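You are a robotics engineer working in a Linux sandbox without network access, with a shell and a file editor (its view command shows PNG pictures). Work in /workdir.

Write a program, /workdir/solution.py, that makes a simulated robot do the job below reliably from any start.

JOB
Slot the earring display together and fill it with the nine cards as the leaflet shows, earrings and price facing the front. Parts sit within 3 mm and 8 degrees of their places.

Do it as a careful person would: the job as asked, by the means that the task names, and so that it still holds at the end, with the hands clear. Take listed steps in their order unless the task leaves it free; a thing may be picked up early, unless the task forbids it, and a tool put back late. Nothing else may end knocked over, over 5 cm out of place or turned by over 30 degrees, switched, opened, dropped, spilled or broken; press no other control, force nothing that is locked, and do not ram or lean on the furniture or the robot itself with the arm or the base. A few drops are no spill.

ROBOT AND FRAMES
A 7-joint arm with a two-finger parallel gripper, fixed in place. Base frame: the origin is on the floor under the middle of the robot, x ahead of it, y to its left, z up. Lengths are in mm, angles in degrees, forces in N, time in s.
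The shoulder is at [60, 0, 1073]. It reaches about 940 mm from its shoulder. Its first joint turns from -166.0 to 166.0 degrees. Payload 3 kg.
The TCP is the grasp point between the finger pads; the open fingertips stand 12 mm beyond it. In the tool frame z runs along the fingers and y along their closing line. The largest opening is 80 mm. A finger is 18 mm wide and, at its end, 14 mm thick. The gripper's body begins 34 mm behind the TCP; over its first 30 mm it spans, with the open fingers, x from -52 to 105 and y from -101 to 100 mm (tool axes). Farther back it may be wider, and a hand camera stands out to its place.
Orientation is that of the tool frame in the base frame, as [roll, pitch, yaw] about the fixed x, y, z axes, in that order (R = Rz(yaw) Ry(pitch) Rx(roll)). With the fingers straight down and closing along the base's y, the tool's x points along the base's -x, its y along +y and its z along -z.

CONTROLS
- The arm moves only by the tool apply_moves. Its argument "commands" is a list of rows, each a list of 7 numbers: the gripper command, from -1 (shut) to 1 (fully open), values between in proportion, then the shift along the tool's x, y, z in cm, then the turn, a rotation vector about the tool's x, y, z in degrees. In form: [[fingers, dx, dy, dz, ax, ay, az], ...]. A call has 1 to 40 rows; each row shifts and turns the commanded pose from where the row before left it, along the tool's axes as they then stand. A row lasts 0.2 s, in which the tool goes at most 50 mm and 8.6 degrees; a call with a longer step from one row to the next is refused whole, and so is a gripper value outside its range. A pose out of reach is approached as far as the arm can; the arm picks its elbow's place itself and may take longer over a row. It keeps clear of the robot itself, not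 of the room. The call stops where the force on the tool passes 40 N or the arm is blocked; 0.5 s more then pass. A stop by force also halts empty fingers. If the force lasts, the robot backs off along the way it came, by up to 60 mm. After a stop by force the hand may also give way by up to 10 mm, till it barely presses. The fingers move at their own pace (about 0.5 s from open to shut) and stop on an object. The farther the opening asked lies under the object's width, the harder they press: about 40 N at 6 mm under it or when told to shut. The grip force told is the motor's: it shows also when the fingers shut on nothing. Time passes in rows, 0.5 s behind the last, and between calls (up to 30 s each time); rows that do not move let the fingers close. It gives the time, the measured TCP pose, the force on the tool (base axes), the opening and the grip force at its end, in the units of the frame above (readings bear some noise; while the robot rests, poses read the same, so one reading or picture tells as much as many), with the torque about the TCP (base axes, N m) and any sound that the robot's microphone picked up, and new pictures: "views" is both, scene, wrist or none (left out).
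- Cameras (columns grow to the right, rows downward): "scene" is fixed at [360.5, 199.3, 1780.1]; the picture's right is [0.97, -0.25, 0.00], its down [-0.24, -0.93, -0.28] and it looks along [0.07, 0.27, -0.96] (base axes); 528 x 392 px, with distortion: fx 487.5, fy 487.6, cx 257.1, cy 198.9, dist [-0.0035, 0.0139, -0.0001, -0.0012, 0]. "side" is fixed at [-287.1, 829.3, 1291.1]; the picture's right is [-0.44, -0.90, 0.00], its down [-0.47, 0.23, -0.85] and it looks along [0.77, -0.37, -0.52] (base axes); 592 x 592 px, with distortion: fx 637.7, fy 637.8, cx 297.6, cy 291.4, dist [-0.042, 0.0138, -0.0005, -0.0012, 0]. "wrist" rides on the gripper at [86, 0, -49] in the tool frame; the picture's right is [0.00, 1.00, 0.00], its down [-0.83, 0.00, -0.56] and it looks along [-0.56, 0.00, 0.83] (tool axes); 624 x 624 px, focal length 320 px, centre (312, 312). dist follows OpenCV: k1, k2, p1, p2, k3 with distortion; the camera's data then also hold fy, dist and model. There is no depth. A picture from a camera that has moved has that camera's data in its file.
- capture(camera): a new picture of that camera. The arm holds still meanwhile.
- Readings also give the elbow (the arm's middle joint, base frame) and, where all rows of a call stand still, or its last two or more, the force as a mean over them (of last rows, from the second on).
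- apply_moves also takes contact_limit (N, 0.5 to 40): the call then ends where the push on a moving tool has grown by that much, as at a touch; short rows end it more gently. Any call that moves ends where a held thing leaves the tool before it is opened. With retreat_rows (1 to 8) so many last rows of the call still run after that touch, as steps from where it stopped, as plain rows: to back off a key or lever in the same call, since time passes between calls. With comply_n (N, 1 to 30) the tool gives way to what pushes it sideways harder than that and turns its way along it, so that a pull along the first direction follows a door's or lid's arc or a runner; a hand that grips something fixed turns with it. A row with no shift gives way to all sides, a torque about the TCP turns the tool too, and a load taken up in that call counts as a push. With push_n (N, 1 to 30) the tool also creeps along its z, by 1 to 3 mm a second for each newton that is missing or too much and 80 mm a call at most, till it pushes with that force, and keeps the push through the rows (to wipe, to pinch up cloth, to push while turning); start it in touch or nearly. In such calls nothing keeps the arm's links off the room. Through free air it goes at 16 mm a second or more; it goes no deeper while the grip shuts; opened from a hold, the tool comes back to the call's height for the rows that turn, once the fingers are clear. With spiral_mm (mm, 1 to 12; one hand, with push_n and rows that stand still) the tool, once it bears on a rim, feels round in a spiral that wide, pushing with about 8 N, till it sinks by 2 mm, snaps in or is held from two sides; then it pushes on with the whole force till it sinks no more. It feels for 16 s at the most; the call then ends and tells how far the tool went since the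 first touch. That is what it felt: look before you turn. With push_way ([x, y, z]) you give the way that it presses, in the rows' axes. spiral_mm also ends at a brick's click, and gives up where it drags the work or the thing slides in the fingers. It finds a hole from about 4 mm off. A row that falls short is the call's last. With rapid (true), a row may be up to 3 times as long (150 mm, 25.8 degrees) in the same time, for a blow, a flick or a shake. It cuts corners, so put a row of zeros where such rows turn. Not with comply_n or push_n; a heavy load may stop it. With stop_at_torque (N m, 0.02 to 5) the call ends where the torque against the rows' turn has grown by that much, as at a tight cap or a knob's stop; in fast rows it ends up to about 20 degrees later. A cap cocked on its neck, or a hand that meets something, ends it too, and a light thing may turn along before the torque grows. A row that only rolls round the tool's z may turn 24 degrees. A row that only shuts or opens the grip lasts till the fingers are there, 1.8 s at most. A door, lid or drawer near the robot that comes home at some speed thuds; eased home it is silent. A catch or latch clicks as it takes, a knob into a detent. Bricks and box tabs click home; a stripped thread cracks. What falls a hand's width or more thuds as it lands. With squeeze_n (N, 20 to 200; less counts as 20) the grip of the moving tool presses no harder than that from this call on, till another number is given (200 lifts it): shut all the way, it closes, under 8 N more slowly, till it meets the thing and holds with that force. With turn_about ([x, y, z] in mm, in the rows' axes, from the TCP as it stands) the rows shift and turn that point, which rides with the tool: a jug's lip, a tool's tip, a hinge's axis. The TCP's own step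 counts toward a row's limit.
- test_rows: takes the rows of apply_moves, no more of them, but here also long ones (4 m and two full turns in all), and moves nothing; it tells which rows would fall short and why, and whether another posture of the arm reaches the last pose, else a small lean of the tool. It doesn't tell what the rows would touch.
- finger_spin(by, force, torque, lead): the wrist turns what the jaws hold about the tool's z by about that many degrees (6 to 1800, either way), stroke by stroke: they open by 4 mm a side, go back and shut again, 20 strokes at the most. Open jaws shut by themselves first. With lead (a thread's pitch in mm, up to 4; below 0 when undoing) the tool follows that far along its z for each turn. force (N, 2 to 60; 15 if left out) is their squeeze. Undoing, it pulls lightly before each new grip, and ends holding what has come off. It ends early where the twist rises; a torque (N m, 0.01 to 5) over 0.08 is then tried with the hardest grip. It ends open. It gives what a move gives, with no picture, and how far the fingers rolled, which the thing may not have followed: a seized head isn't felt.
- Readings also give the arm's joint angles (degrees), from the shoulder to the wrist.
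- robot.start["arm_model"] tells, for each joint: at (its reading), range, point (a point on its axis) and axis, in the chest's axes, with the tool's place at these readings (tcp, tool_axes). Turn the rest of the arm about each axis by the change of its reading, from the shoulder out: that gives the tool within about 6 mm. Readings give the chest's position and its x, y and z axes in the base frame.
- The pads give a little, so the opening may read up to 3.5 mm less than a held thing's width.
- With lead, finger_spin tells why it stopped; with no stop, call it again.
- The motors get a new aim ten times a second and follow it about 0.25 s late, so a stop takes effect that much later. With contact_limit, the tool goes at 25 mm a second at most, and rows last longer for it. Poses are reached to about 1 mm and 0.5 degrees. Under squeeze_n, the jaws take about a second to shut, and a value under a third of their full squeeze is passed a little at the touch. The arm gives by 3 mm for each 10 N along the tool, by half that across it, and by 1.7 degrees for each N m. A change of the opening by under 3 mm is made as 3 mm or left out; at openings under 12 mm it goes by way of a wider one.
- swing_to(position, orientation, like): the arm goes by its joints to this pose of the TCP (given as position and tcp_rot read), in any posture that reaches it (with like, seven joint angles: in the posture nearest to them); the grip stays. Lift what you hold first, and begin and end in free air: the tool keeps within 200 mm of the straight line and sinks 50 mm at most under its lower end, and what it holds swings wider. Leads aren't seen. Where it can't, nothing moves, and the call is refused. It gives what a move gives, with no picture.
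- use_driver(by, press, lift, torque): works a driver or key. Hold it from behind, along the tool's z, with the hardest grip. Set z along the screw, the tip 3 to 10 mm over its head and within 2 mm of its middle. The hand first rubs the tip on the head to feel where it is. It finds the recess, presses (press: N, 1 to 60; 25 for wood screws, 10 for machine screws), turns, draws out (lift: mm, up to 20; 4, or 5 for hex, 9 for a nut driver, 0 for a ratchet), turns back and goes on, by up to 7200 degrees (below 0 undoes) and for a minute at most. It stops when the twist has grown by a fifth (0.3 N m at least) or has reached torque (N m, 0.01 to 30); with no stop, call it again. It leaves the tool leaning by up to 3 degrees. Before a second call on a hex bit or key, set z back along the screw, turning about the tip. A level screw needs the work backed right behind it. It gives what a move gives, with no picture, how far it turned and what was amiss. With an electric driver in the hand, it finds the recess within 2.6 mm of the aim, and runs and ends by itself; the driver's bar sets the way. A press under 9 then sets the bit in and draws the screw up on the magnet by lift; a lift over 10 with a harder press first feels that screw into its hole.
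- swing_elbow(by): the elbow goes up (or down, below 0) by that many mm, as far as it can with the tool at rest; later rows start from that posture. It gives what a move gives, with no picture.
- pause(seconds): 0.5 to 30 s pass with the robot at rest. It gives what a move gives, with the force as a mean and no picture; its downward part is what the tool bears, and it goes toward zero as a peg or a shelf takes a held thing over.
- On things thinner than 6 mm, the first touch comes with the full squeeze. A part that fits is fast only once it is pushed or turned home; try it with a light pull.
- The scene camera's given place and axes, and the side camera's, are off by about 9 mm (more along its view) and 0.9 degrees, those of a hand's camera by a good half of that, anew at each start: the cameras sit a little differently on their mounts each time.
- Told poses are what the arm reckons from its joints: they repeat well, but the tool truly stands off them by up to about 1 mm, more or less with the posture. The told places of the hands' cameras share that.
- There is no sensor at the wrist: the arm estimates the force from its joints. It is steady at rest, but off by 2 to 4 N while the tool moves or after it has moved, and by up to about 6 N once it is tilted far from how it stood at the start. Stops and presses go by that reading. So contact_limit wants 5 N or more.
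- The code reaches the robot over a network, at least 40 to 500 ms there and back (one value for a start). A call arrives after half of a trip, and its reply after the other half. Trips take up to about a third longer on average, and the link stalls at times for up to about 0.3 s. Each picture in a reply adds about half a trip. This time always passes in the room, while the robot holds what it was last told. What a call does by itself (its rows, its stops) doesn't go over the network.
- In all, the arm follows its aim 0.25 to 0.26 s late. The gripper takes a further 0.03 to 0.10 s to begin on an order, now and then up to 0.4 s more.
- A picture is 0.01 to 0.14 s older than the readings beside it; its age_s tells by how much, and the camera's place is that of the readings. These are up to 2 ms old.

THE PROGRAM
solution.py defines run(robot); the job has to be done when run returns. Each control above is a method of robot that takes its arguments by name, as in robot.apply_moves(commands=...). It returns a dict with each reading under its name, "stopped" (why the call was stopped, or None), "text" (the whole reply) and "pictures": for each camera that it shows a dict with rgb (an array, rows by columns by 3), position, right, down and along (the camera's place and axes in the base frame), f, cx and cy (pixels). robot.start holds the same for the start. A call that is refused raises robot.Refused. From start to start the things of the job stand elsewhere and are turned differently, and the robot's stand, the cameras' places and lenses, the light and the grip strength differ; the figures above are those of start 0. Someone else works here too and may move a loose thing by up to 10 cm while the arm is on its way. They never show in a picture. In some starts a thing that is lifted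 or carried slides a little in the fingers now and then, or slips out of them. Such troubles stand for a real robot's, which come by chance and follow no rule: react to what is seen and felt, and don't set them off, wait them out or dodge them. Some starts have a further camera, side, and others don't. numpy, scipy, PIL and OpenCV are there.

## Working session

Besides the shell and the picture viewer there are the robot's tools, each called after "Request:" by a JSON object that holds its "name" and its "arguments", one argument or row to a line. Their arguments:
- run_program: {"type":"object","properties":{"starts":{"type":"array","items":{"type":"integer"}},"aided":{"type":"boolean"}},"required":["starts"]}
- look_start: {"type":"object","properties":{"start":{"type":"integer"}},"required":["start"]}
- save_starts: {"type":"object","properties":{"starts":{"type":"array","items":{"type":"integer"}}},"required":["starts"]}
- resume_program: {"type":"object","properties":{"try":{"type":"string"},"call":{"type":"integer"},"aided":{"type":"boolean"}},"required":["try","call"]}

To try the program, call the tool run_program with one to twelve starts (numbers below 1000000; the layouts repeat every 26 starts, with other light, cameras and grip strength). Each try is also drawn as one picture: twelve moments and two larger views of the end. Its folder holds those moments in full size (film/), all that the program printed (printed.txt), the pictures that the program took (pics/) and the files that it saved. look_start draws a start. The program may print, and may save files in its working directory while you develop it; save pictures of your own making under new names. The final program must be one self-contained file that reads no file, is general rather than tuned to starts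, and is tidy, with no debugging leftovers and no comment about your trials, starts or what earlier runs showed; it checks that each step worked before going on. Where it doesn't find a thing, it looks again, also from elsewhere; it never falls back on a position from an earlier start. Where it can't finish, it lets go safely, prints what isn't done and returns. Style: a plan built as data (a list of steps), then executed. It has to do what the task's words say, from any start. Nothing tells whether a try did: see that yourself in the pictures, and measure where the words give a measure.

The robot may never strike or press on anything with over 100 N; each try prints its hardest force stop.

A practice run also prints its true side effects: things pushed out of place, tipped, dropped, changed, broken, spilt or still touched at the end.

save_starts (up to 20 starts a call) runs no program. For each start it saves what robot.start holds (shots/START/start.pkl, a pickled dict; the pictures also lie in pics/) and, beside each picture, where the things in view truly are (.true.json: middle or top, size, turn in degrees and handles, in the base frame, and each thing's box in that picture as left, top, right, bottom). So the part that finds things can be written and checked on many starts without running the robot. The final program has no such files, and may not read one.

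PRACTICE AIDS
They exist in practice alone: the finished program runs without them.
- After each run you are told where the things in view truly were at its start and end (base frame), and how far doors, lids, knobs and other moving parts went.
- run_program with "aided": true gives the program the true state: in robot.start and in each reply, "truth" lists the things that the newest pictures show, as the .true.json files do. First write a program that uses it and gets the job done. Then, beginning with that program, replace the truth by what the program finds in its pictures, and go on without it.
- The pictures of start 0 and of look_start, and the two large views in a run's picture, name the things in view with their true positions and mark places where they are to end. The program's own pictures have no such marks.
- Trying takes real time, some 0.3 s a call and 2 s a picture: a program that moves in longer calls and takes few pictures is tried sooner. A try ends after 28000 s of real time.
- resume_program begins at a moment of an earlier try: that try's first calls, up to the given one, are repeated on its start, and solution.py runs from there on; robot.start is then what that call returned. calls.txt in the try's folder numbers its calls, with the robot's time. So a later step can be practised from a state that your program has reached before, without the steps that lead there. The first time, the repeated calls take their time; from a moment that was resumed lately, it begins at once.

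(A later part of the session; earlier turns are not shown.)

Request:
{"name": "run_program", "arguments": {
  "starts": [0]
}}

```text
start 0: the program ran to its end; ended at 24 s after 26 calls; force stops 0; side effects: none; picture: runs/003_start0/film.png
truly, at the start (base frame, mm): stepped side middle [289.0, 720.0, 805.0], turned -135.0 degrees; stepped side middle [320.0, 752.0, 805.0], turned -135.0 degrees; slotted rail middle [192.0, 619.0, 769.0], turned -44.0 degrees; pink display card middle [582.0, 343.0, 795.0], turned -45.0 degrees; teal display card middle [636.0, 289.0, 795.0], turned -45.0 degrees; black display card middle [689.0, 236.0, 795.0], turned -45.0 degrees; slotted rail middle [223.0, 651.0, 769.0], turned -46.0 degrees; teal display card middle [671.0, 325.0, 795.0], turned -45.0 degrees; black display card middle [725.0, 271.0, 795.0], turned -45.0 degrees; pink display card middle [618.0, 378.0, 795.0], turned -45.0 degrees; slotted rail middle [255.0, 682.0, 769.0], turned -45.0 degrees; black display card middle [760.0, 307.0, 795.0], turned -45.0 degrees; pink display card middle [653.0, 414.0, 795.0], turned -45.0 degrees; teal display card middle [707.0, 360.0, 795.0], turned -45.0 degrees; price plaque middle [603.0, 257.0, 776.0], turned -45.0 degrees; ring cone middle [448.0, 322.0, 784.0], turned 126.0 degrees
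truly, at the end (base frame, mm): stepped side middle [289.0, 720.0, 805.0], turned -135.0 degrees; stepped side middle [320.0, 752.0, 805.0], turned -135.0 degrees; slotted rail middle [192.0, 619.0, 769.0], turned -44.0 degrees; pink display card middle [582.0, 343.0, 795.0], turned -45.0 degrees; teal display card middle [636.0, 289.0, 795.0], turned -45.0 degrees; black display card middle [689.0, 236.0, 795.0], turned -45.0 degrees; slotted rail middle [223.0, 651.0, 769.0], turned -46.0 degrees; teal display card middle [671.0, 325.0, 795.0], turned -45.0 degrees; black display card middle [725.0, 271.0, 795.0], turned -45.0 degrees; pink display card middle [618.0, 378.0, 795.0], turned -45.0 degrees; slotted rail middle [255.0, 682.0, 769.0], turned -45.0 degrees; black display card middle [760.0, 307.0, 795.0], turned -45.0 degrees; pink display card middle [653.0, 414.0, 795.0], turned -45.0 degrees; teal display card middle [707.0, 360.0, 795.0], turned -45.0 degrees; price plaque middle [603.0, 257.0, 776.0], turned -45.0 degrees; ring cone middle [448.0, 322.0, 784.0], turned 126.0 degrees
/workdir/runs/003_start0
go [ 437.5  459.2 1040. ] err [-0.44  0.17  0.1 ] [-0.35  0.21  0.1 ] None [0.4, -0.7, 0.3] [44.3, 9.8, 6.7, 110.6, -1.3, 60.1, 6.5]
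taken
dict_keys(['stopped', 'text', 'taken', 'pictures'])
go [ 530.6  552.3 1072.4] err [ 0.23 -0.17 -0.57] [-0.21  0.21  0.3 ] None [-0.1, 0.1, 0.3] [44.6, 21.7, 6.0, 95.1, -5.5, 43.8, 7.8]
go [ 509.4  672.5 1042.4] err [-0.46  0.42 -0.37] [ 0.14 -0.    0.13] None [0.8, 0.6, -0.2] [53.0, 40.5, 5.9, 69.5, -10.0, 50.8, 16.7]
go [ 650.8  531.1 1042.4] err [-0.78  1.44 -0.27] [ 0.14 -0.    0.13] None [-0.3, 0.4, -0.1] [36.6, 36.8, 7.2, 75.9, -4.1, 47.4, -1.2]
go [437.5 459.2 910. ] err [ 0.66  0.27 -0.4 ] [ 0.14 -0.   -0.1 ] None [0.4, 0.5, 0.5] [43.0, 20.1, 7.7, 117.2, -3.8, 42.8, 8.1]
go [496.9 518.6 893.6] err [0.18 0.59 0.54] [-0.01  0.13 -0.05] None [-0.6, 0.7, 0.3] [45.8, 60.4, 7.0, 47.9, -3.1, 101.9, 6.1]
go [234.6 662.2 930. ] err [0.5  0.13 0.1 ] [ 0.14 -0.   -0.1 ] None [0.2, 0.6, -0.2] [64.8, 32.7, 12.3, 94.0, -8.2, 54.0, 35.1]
go [291.2 718.7 900. ] err [ 0.13 -0.14  0.1 ] [-0.    0.28 -0.  ] None [-0.9, 0.1, 0.5] [64.8, 49.0, 10.8, 70.3, -9.0, 61.5, 31.3]
go [294.  721.6 893.6] err [-1.58 -2.05  3.34] [ 10.87 -10.48  -0.11] None [-0.7, 0.0, 0.3] [66.6, 70.9, 12.3, 29.2, -4.7, 93.6, 27.3]
go [ 234.6  662.2 1010. ] err [-20.4  -22.17 -23.6 ] [ 11.   -10.64  -0.26] None [0.0, 0.8, -0.1] [71.4, 18.3, 6.6, 110.9, -16.2, 38.8, 44.3]
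go [ 621.4  275.4 1010. ] err [-20.78 -22.18 -23.7 ] [ 10.82 -10.4    0.04] None [-0.9, 1.1, 0.1] [33.0, 8.6, -8.6, 125.3, 12.6, 32.8, -30.1]
go [621.4 275.4 910. ] err [ -2.08  -3.18 -19.3 ] [ 10.81 -10.55  -0.07] None [-0.3, 0.6, 0.6] [34.3, 22.6, -8.0, 121.6, 20.3, 22.9, -35.4]
go [687.8 341.8 903.6] err [-4.14 -4.14  3.94] [ 10.77 -10.45   0.22] None [-0.6, 0.7, 0.4] [37.9, 49.9, -13.3, 65.9, 5.9, 79.6, -19.1]
```

```bash
cd /workdir/runs/003_start0; ls . pics; cat calls.txt | head; cd /workdir; python3 -c "
from PIL import Image
import glob
fs=sorted(glob.glob('runs/003_start0/pics/*wrist.png')); print(fs)
ims=[Image.open(f) for f in fs]
im=ims[-12].rotate(180).resize((1248,1248),Image.LANCZOS); im.save('v1.png')
M=Image.new('RGB',(1872,936))
M.paste(ims[-11].rotate(180).resize((936,936),Image.LANCZOS),(0,0));M.paste(ims[-10].rotate(180).resize((936,936),Image.LANCZOS),(936,0));M.save('v2.png')
"
```

```text
.:
calls.txt
film
film.png
l0.pkl
l1.pkl
l10.pkl
l11.pkl
l12.pkl
l2.pkl
l3.pkl
l4.pkl
l5.pkl
l6.pkl
l7.pkl
l8.pkl
l9.pkl
pics
printed.txt
solution.py

pics:
000_scene.json
000_scene.png
000_side.json
000_side.png
000_wrist.json
000_wrist.png
002_wrist.json
002_wrist.png
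004_wrist.json
004_wrist.png
006_wrist.json
006_wrist.png
009_wrist.json
009_wrist.png
011_wrist.json
011_wrist.png
013_wrist.json
013_wrist.png
016_wrist.json
016_wrist.png
018_wrist.json
018_wrist.png
020_wrist.json
020_wrist.png
022_wrist.json
022_wrist.png
025_wrist.json
025_wrist.png
027_wrist.json
027_wrist.png
029_wrist.json
029_wrist.png
1 1.8 s apply_moves
2 1.8 s capture
3 3.3 s apply_moves
4 3.3 s capture
5 4.9 s apply_moves
6 5.0 s capture
7 7.3 s apply_moves
8 7.4 s capture
9 10.0 s apply_moves
10 10.1 s capture
['runs/003_start0/pics/000_wrist.png', 'runs/003_start0/pics/002_wrist.png', 'runs/003_start0/pics/004_wrist.png', 'runs/003_start0/pics/006_wrist.png', 'runs/003_start0/pics/009_wrist.png', 'runs/003_start0/pics/011_wrist.png', 'runs/003_start0/pics/013_wrist.png', 'runs/003_start0/pics/016_wrist.png', 'runs/003_start0/pics/018_wrist.png', 'runs/003_start0/pics/020_wrist.png', 'runs/003_start0/pics/022_wrist.png', 'runs/003_start0/pics/025_wrist.png', 'runs/003_start0/pics/027_wrist.png', 'runs/003_start0/pics/029_wrist.png']
```

View /workdir/v2.png

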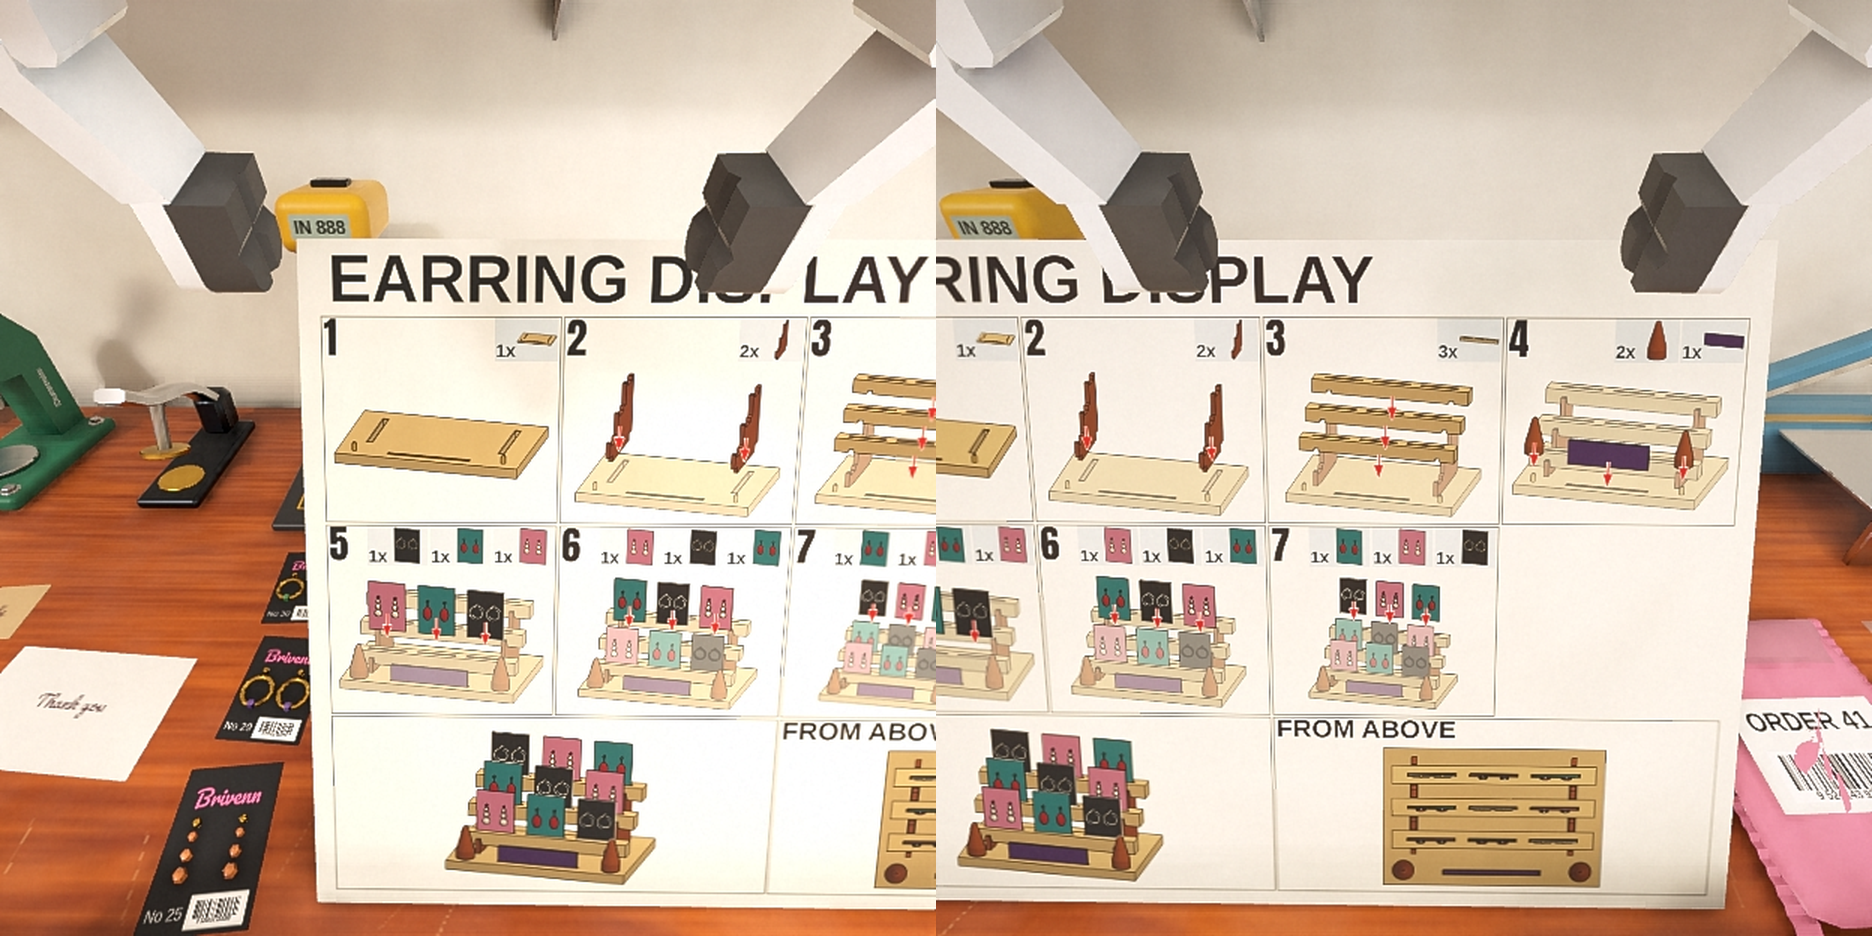

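```bash
cd /workdir; cat > dev/mont.py <<'E'
import sys,glob
from PIL import Image
def mont(fs,out,cols=2,size=936,rot=True):
    ims=[Image.open(f) for f in fs]
    rows=(len(ims)+cols-1)//cols
    M=Image.new('RGB',(cols*size,rows*size))
    for i,im in enumerate(ims):
        if rot: im=im.rotate(180)
        M.paste(im.resize((size,size),Image.LANCZOS),((i%cols)*size,(i//cols)*size))
    M.save(out)
if __name__=='__main__':
    d=sys.argv[1]; out=sys.argv[2]; cols=int(sys.argv[3]); size=int(sys.argv[4])
    mont([f'{d}/pics/{int(n):03d}_wrist.png' for n in sys.argv[5:]],out,cols,size)
E
python3 dev/mont.py runs/003_start0 v1.png 2 936 11 13 16 18; python3 dev/mont.py runs/003_start0 v2.png 2 936 20 25 27 29
```

```text
(no output)
```

View /workdir/v1.png

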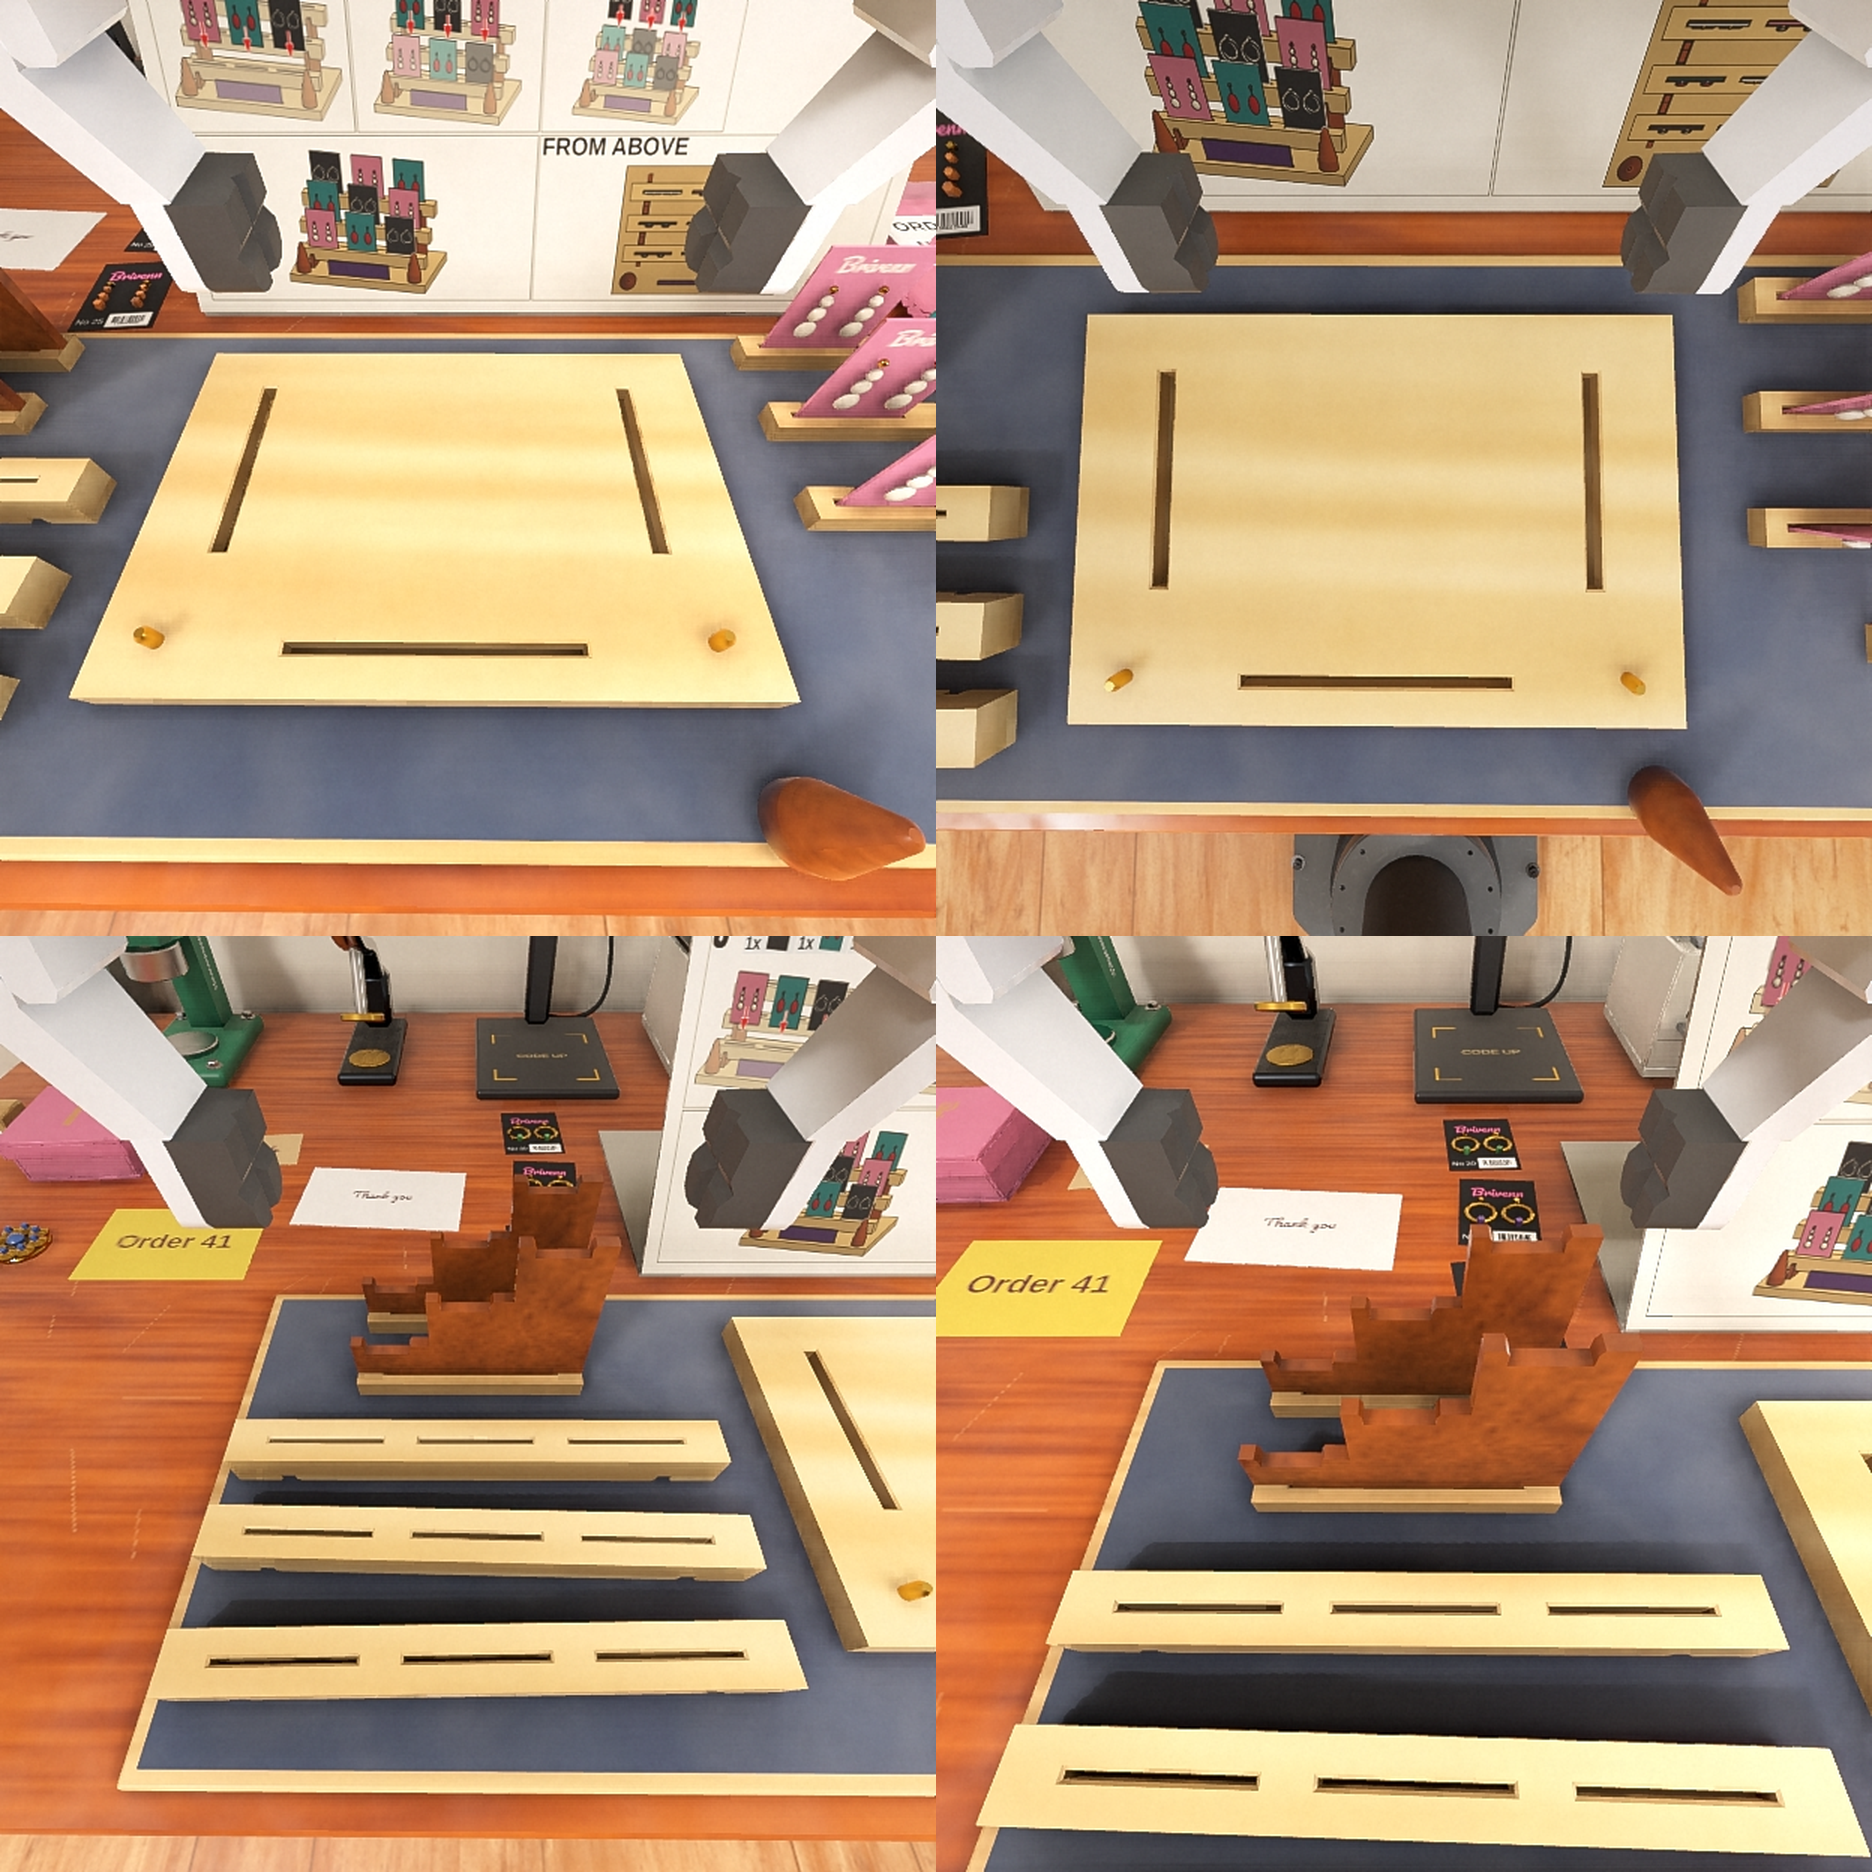

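View /workdir/v2.png

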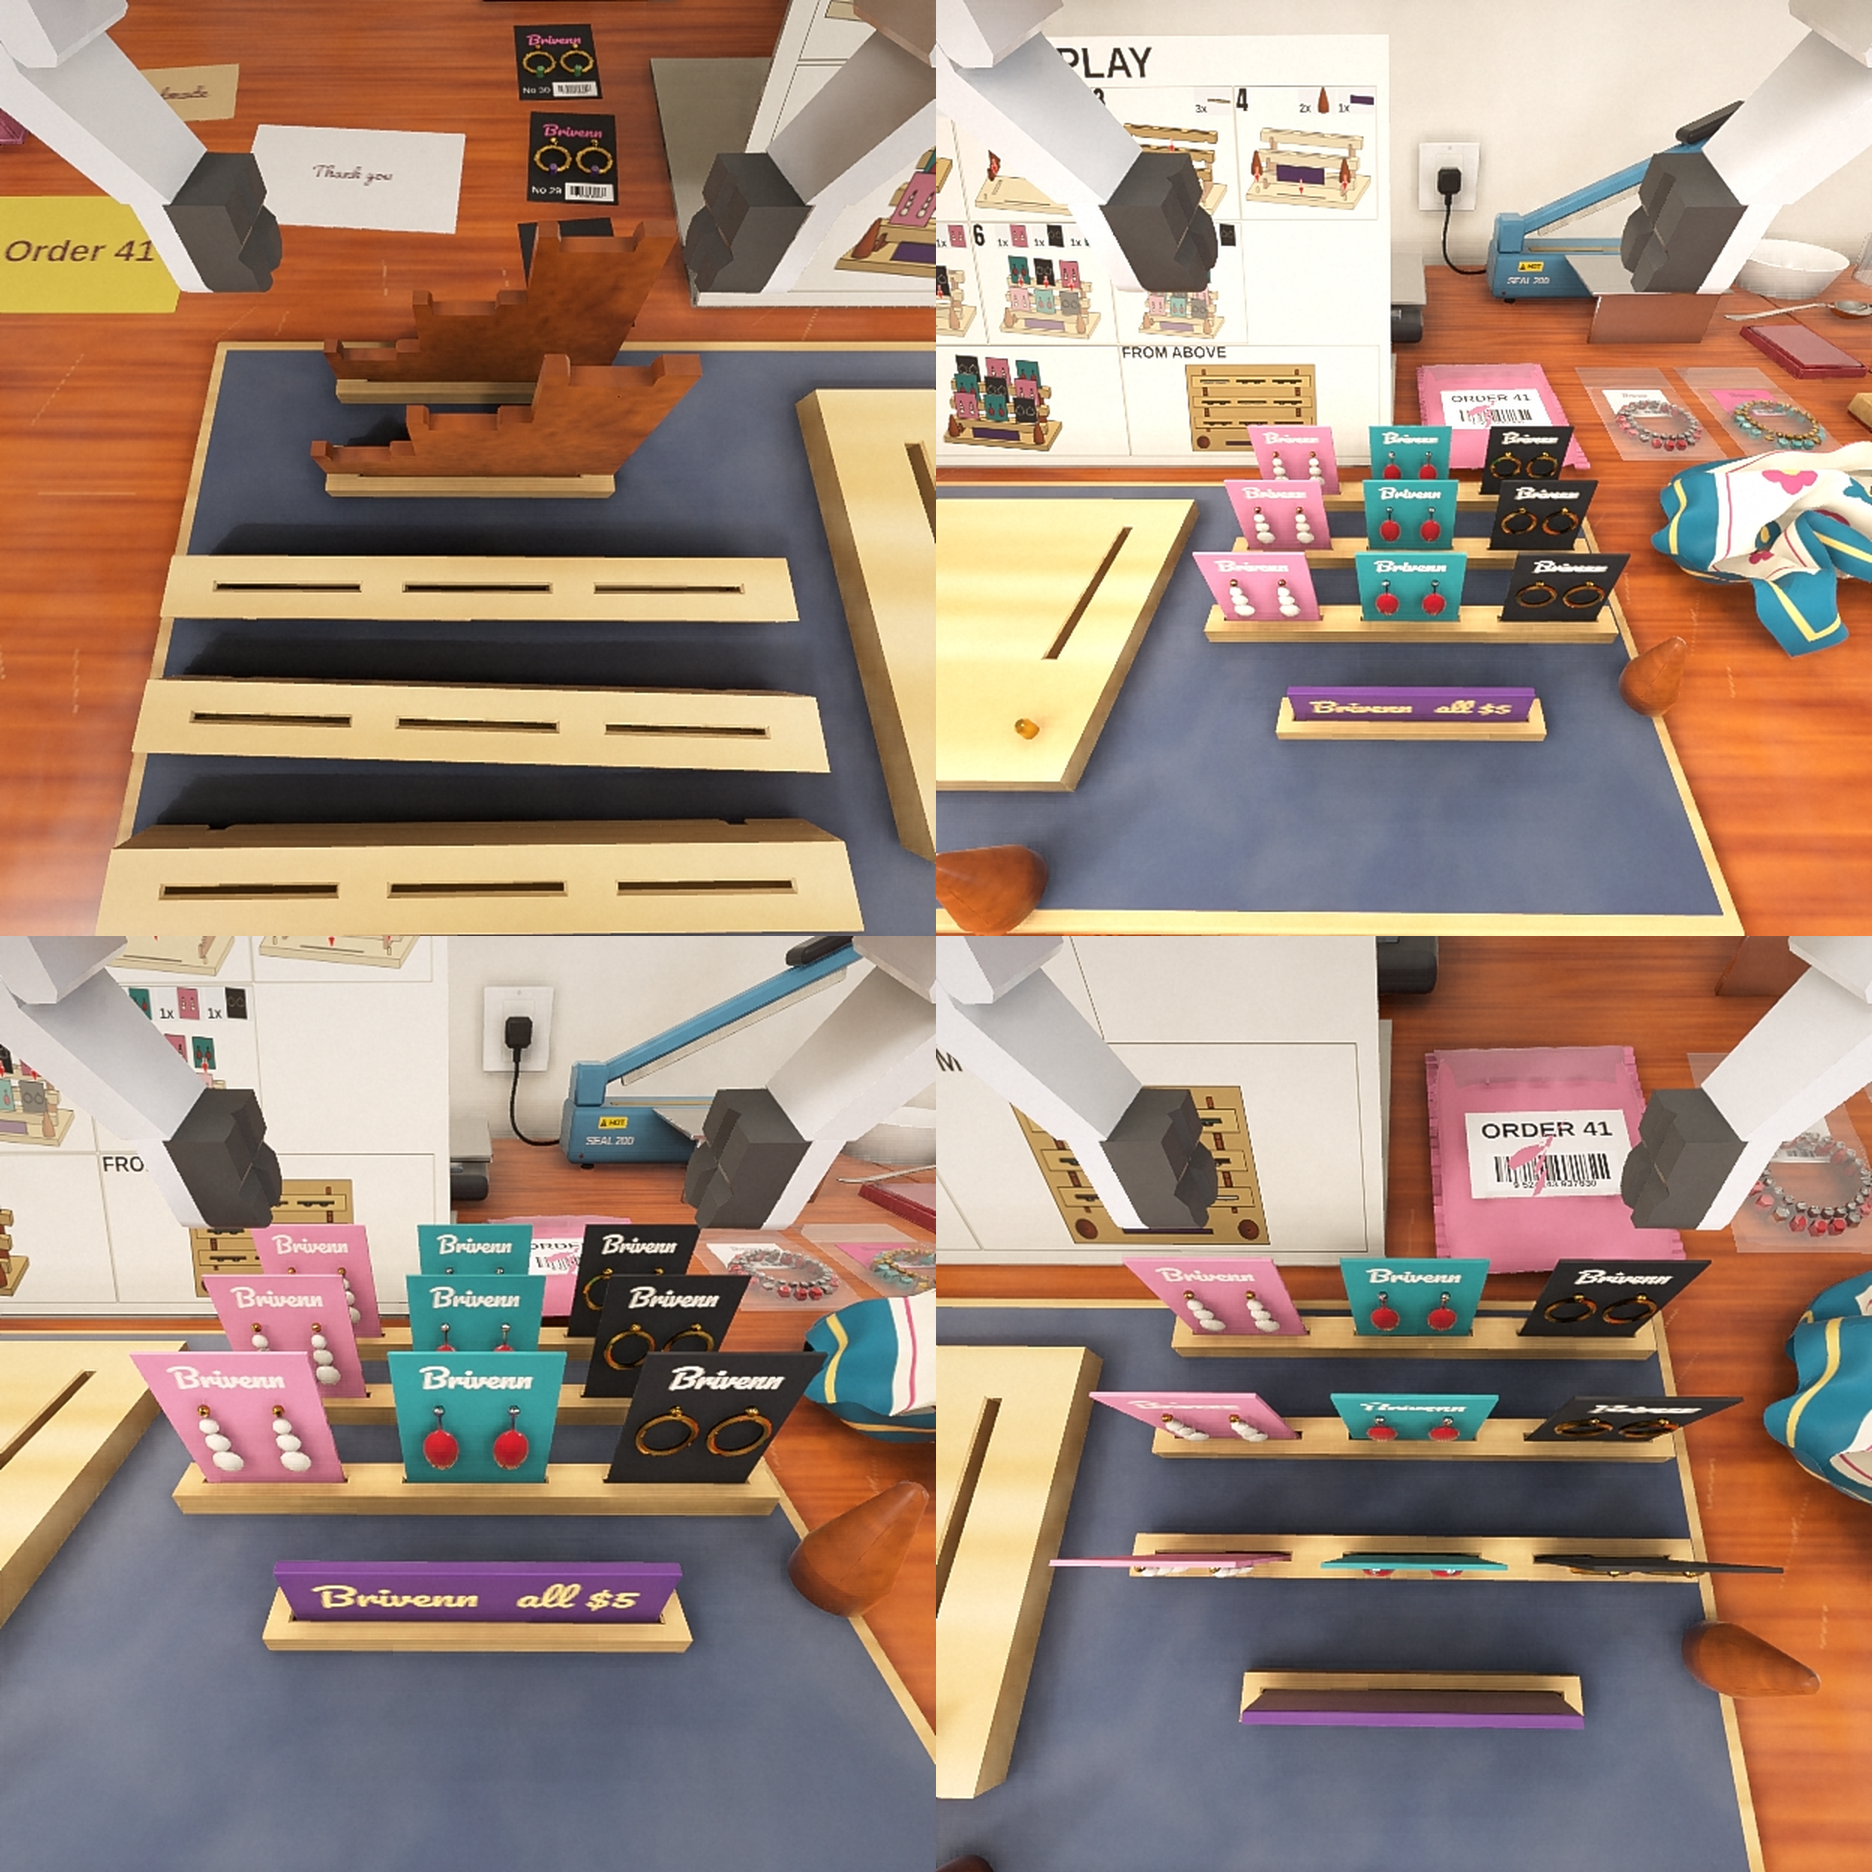

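```bash
cd /workdir; python3 - <<'E'
import pickle
for i in range(26):
    s=pickle.load(open(f'shots/{i}/start.pkl','rb'))
    w=s['pictures']['wrist']; print(i,{k:v for k,v in w.items() if k in('f','cx','cy','fy','dist')},w['rgb'].shape,s['pictures']['scene']['position'],s['pictures']['scene']['f'])
E
cat > dev/base0.py <<'E'
import numpy as np, pickle, os
from scipy.spatial.transform import Rotation as Rot

def pose_of(r):
    return np.array(r['position'],float), Rot.from_euler('xyz', r['tcp_rot'], degrees=True).as_matrix()
def rz(a): return Rot.from_euler('z',a,degrees=True).as_matrix()
def ry(a): return Rot.from_euler('y',a,degrees=True).as_matrix()
def rx(a): return Rot.from_euler('x',a,degrees=True).as_matrix()
DOWN=np.diag([-1.,1.,-1.])
class Arm:
    def __init__(s,robot):
        s.robot=robot; s.last=robot.start; s.p,s.R=pose_of(s.last); s.g=1.0; s.n=0
    def rows(s,p,R,step=45,turn=8):
        rv=Rot.from_matrix(s.R.T@R).as_rotvec(degrees=True)
        n=int(max(1,np.ceil(np.linalg.norm(p-s.p)/step),np.ceil(np.linalg.norm(rv)/turn)))
        out=[];Rc=s.R
        for i in range(n):
            d=Rc.T@(p-s.p)/n/10
            out.append([s.g,*d,*(rv/n)])
            Rc=Rc@Rot.from_rotvec(rv/n,degrees=True).as_matrix()
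        return [[float(x) for x in r] for r in out]
    def go(s,p,R,**k):
        p=np.array(p,float)
        rows=s.rows(p,R,k.pop('step',45))
        s.last=s.robot.apply_moves(commands=rows,**k)
        s.p,s.R=pm,Rm=pose_of(s.last)
        print('go',np.round(p,1),'err',np.round(pm-p,2),np.round(Rot.from_matrix(Rm@R.T).as_rotvec(degrees=True),2),s.last['stopped'],s.last['wrist_force'],s.last['joint angles'],s.last['finger_gap'])
        return s.last
    def grip(s,mm,**k):
        s.g=mm/40-1
        s.last=s.robot.apply_moves(commands=[[s.g,0,0,0,0,0,0]],**k)
        s.p,s.R=pose_of(s.last)
        print('grip',mm,s.last['finger_gap'],s.last['grasp_force'],s.last['wrist_force'])
    def snap(s,name):
        r=s.robot.capture(camera='wrist')
        d=dict(s.last); d['pictures']=r['pictures']
        pickle.dump(d,open(f'{name}.pkl','wb'))
        return r
E
cat dev/base0.py > solution.py; cat >> solution.py <<'E'
def run(robot):
    a=Arm(robot)
    M=rz(-45); o=np.array([603,257,759.])
    def W(u,v,z): return o+M@np.array([u,v,z],float)
    def ori(yaw=0,pitch=0): return rz(45+yaw)@DOWN@ry(pitch)
    def look(name,cam,yaw=0,pitch=0):
        R=ori(yaw,pitch); p=W(*cam)-R@np.array([86,0,-49.])
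        a.go(p,R); a.go(p,R); r=a.snap(name); return r
    look('c0',(-280,-60,300))
    look('c1',(-280,-40,190))
    look('c2',(-280,20,200),0,20)
    look('c3',(-170,50,220),90,0)
    look('c4',(-230,50,190),90,20)
    look('c5',(-200,-30,220),45,0)
    look('c6',(-360,-30,220),-45,0)
    look('c7',(-390,50,220),-90,0)
    look('c8',(-330,50,190),-90,20)
    for g in (60,40,20,10,0):
        a.grip(g); a.snap(f'g{g}')
    a.grip(80)
    look('s0',(-550,-60,220),0,0)
    look('s1',(-550,-70,160),0,-15)
    look('s2',(-550,20,190),0,0)
    look('s3',(-440,105,200),90,0)
    look('s4',(-440,10,160),90,0)
    look('s5',(-660,105,200),-90,0)
    look('s6',(-550,-140,120),0,-25)
    look('k0',(0,-60,260),0,0)
    look('k1',(0,-50,180),0,0)
    look('k2',(110,50,190),90,0)
    look('k3',(90,100,190),90,0)
    look('k4',(-110,50,190),-90,0)
    look('k5',(0,-120,130),0,-20)
    a.go(W(0,-100,250),ori())
E
```

```text
0 {'f': 319.8, 'cx': 312.0, 'cy': 312.0} (624, 624, 3) [ 360.5  199.3 1780.1] 487.5
1 {'f': 319.8, 'cx': 312.0, 'cy': 312.0} (624, 624, 3) [ 106.2  397.9 1759.2] 530.3
2 {'f': 319.8, 'cx': 312.0, 'cy': 312.0} (624, 624, 3) [ 445.9  101.7 1738.2] 441.5
3 {'f': 319.8, 'cx': 312.0, 'cy': 312.0} (624, 624, 3) [  95.6  325.6 1753.4] 530.3
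4 {'f': 319.8, 'cx': 312.0, 'cy': 312.0} (624, 624, 3) [ 329.9  153.9 1761.5] 530.3
5 {'f': 319.8, 'cx': 312.0, 'cy': 312.0} (624, 624, 3) [ 375.    99.5 1757.7] 530.3
6 {'f': 319.8, 'cx': 312.0, 'cy': 312.0} (624, 624, 3) [ 367.1   97.  1749.2] 530.3
7 {'f': 319.8, 'cx': 312.0, 'cy': 312.0} (624, 624, 3) [  62.6  371.  1745.2] 530.3
8 {'f': 319.8, 'cx': 312.0, 'cy': 312.0} (624, 624, 3) [ 227.4  241.3 1813.6] 523.7
9 {'f': 319.8, 'cx': 312.0, 'cy': 312.0} (624, 624, 3) [ 173.2  343.6 1834. ] 517.1
10 {'f': 319.8, 'cx': 312.0, 'cy': 312.0} (624, 624, 3) [ 736.8  367.  2160.3] 530.3
11 {'f': 319.8, 'cx': 312.0, 'cy': 312.0} (624, 624, 3) [ 403.3  208.9 1797.8] 530.3
12 {'f': 319.8, 'cx': 312.0, 'cy': 312.0} (624, 624, 3) [ 256.   210.7 1774.8] 530.3
13 {'f': 319.8, 'cx': 312.0, 'cy': 312.0} (624, 624, 3) [ 148.6  280.9 1773. ] 520.8
14 {'f': 319.8, 'cx': 312.0, 'cy': 312.0} (624, 624, 3) [ 656.3  279.3 1788.7] 382.1
15 {'f': 319.8, 'cx': 312.0, 'cy': 312.0} (624, 624, 3) [ 169.7  218.  1789.9] 522.6
16 {'f': 319.8, 'cx': 312.0, 'cy': 312.0} (624, 624, 3) [ 279.1  195.1 1785. ] 530.3
17 {'f': 319.8, 'cx': 312.0, 'cy': 312.0} (624, 624, 3) [ 603.4  341.6 1831.2] 406.9
18 {'f': 319.8, 'cx': 312.0, 'cy': 312.0} (624, 624, 3) [ 323.2  351.9 1839. ] 524.7
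19 {'f': 319.8, 'cx': 312.0, 'cy': 312.0} (624, 624, 3) [ 377.5   80.6 1766.6] 530.3
20 {'f': 319.8, 'cx': 312.0, 'cy': 312.0} (624, 624, 3) [ -19.2  243.  2079.6] 530.3
21 {'f': 319.8, 'cx': 312.0, 'cy': 312.0} (624, 624, 3) [ 176.5  262.  1739. ] 530.3
22 {'f': 319.8, 'cx': 312.0, 'cy': 312.0} (624, 624, 3) [ 436.8 -253.9 1786.1] 446.2
23 {'f': 319.8, 'cx': 312.0, 'cy': 312.0} (624, 624, 3) [ 259.6  219.9 1843.9] 503.8
24 {'f': 319.8, 'cx': 312.0, 'cy': 312.0} (624, 624, 3) [ 253.6  241.4 1777.5] 530.3
25 {'f': 319.8, 'cx': 312.0, 'cy': 312.0} (624, 624, 3) [  73.8   20.6 2105.8] 530.3
```

Request:
{"name": "run_program", "arguments": {
  "starts": [0]
}}

```text
start 0: the program ran to its end; ended at 79 s after 78 calls; force stops 0; side effects: none; picture: runs/004_start0/film.png
truly, at the start (base frame, mm): stepped side middle [289.0, 720.0, 805.0], turned -135.0 degrees; stepped side middle [320.0, 752.0, 805.0], turned -135.0 degrees; slotted rail middle [192.0, 619.0, 769.0], turned -44.0 degrees; pink display card middle [582.0, 343.0, 795.0], turned -45.0 degrees; teal display card middle [636.0, 289.0, 795.0], turned -45.0 degrees; black display card middle [689.0, 236.0, 795.0], turned -45.0 degrees; slotted rail middle [223.0, 651.0, 769.0], turned -46.0 degrees; teal display card middle [671.0, 325.0, 795.0], turned -45.0 degrees; black display card middle [725.0, 271.0, 795.0], turned -45.0 degrees; pink display card middle [618.0, 378.0, 795.0], turned -45.0 degrees; slotted rail middle [255.0, 682.0, 769.0], turned -45.0 degrees; black display card middle [760.0, 307.0, 795.0], turned -45.0 degrees; pink display card middle [653.0, 414.0, 795.0], turned -45.0 degrees; teal display card middle [707.0, 360.0, 795.0], turned -45.0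 degrees; price plaque middle [603.0, 257.0, 776.0], turned -45.0 degrees; ring cone middle [448.0, 322.0, 784.0], turned 126.0 degrees
truly, at the end (base frame, mm): stepped side middle [289.0, 720.0, 805.0], turned -135.0 degrees; stepped side middle [320.0, 752.0, 805.0], turned -135.0 degrees; slotted rail middle [192.0, 619.0, 769.0], turned -44.0 degrees; pink display card middle [582.0, 343.0, 795.0], turned -45.0 degrees; teal display card middle [636.0, 289.0, 795.0], turned -45.0 degrees; black display card middle [689.0, 236.0, 795.0], turned -45.0 degrees; slotted rail middle [223.0, 651.0, 769.0], turned -46.0 degrees; teal display card middle [671.0, 325.0, 795.0], turned -45.0 degrees; black display card middle [725.0, 271.0, 795.0], turned -45.0 degrees; pink display card middle [618.0, 378.0, 795.0], turned -45.0 degrees; slotted rail middle [255.0, 682.0, 769.0], turned -45.0 degrees; black display card middle [760.0, 307.0, 795.0], turned -45.0 degrees; pink display card middle [653.0, 414.0, 795.0], turned -45.0 degrees; teal display card middle [707.0, 360.0, 795.0], turned -45.0 degrees; price plaque middle [603.0, 257.0, 776.0], turned -45.0 degrees; ring cone middle [448.0, 322.0, 784.0], turned 126.0 degrees
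0.2, -0.4] [47.3, 38.3, 30.7, 100.5, -25.3, 48.2, -45.4] 80.0
go [271.4 737.1 910. ] err [-1.97 -4.53 -1.3 ] [-0.01 -0.14 -7.3 ] None [0.7, -0.6, -1.0] [36.6, 82.5, 85.4, 62.8, -81.3, 89.3, -208.6] 80.0
go [271.4 737.1 910. ] err [-1.67 -4.63 -1.6 ] [-0.01 -0.14 -6.9 ] None [0.4, -0.4, -1.1] [36.6, 88.7, 94.4, 62.7, -90.9, 94.5, -208.8] 80.0
go [184.9 616.7 870.9] err [ 85.75 115.63  37.66] [  1.78  28.02 -95.09] None [0.2, -0.5, -0.9] [36.6, 88.6, 94.3, 62.7, -90.9, 94.5, -208.9] 80.0
go [184.9 616.7 870.9] err [ 85.75 115.63  37.76] [  1.78  28.02 -95.09] None [0.2, -0.5, -0.9] [36.6, 88.6, 94.3, 62.7, -90.9, 94.5, -208.9] 80.0
go [621.4 275.4 970. ] err [-350.18  455.72  -61.3 ] [  0.11  -0.12 -96.8 ] None [0.2, 0.1, -0.9] [36.2, 88.6, 94.3, 63.1, -90.8, 94.5, -208.8] 80.0
go [621.4 275.4 970. ] err [-349.28  454.32  -61.5 ] [  0.11  -0.12 -96.9 ] None [-0.5, 0.2, -1.3] [35.9, 88.6, 94.3, 63.6, -90.8, 94.5, -208.7] 80.0
go [628.5 282.5 890. ] err [-355.56  446.04   18.3 ] [  0.11  -0.12 -96.9 ] None [-0.5, 0.1, -1.3] [35.5, 88.6, 94.2, 64.0, -90.7, 94.5, -208.6] 80.0
go [628.5 282.5 890. ] err [-355.06  444.84   18.5 ] [  0.11  -0.12 -96.3 ] None [-0.9, 0.9, -1.4] [35.2, 88.6, 94.2, 64.4, -90.7, 94.4, -209.0] 80.0
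go [655.3 275.4 900. ] err [-1.13 -1.88 -2.9 ] [ 0.43  0.42 -0.3 ] None [0.1, 1.2, -0.8] [-34.2, 78.8, 85.5, 97.4, -78.9, 83.9, -72.6] 80.0
go [655.3 275.4 900. ] err [-0.53 -0.78 -0.3 ] [-0.21 -0.07 -0.2 ] None [-0.4, 1.7, -0.7] [-33.8, 78.2, 85.4, 97.2, -79.0, 84.3, -72.4] 80.0
go [676.5 324.9 900. ] err [-0.64  0.92  0.1 ] [-0.28 -0.    0.3 ] None [0.1, 0.0, -0.7] [-23.4, 79.4, 84.4, 85.7, -79.0, 85.6, -73.9] 80.0
go [676.5 324.9 900. ] err [0.36 0.22 0.3 ] [ 0.49 -0.21 -0.1 ] None [-0.7, 0.0, -0.1] [-24.0, 79.5, 84.5, 86.3, -79.1, 84.7, -73.6] 80.0
go [621.4 309.3 900. ] err [-0.08  0.17 -0.4 ] [-0.07  0.21  0.1 ] None [-0.1, 0.8, -0.2] [-30.7, 67.9, 78.5, 101.1, -69.6, 75.4, 110.4] 80.0
go [621.4 309.3 900. ] err [ 0.12 -0.23 -0.2 ] [-0.14  0.14  0.3 ] None [-0.8, 1.0, -0.2] [-30.7, 67.8, 78.5, 101.2, -69.7, 75.4, 110.2] 80.0
go [587.1 241.1 872.4] err [-0.44  0.16  0.33] [ 0.01 -0.27 -0.17] None [0.0, 1.4, 0.2] [-54.5, 73.0, 79.3, 126.1, -92.3, 53.4, 28.7] 80.0
go [587.1 241.1 872.4] err [-0.54  0.16  0.33] [ 0.01 -0.27 -0.47] None [0.1, 1.7, 0.4] [-54.5, 72.9, 79.3, 126.1, -92.2, 53.5, 28.9] 80.0
go [ 532.3  186.3 1009. ] err [ 0.41 -0.29 -0.3 ] [0.28 0.   0.5 ] None [0.6, -0.2, -1.2] [-62.9, 62.6, 100.3, 126.0, -61.8, 81.6, 18.0] 80.0
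```

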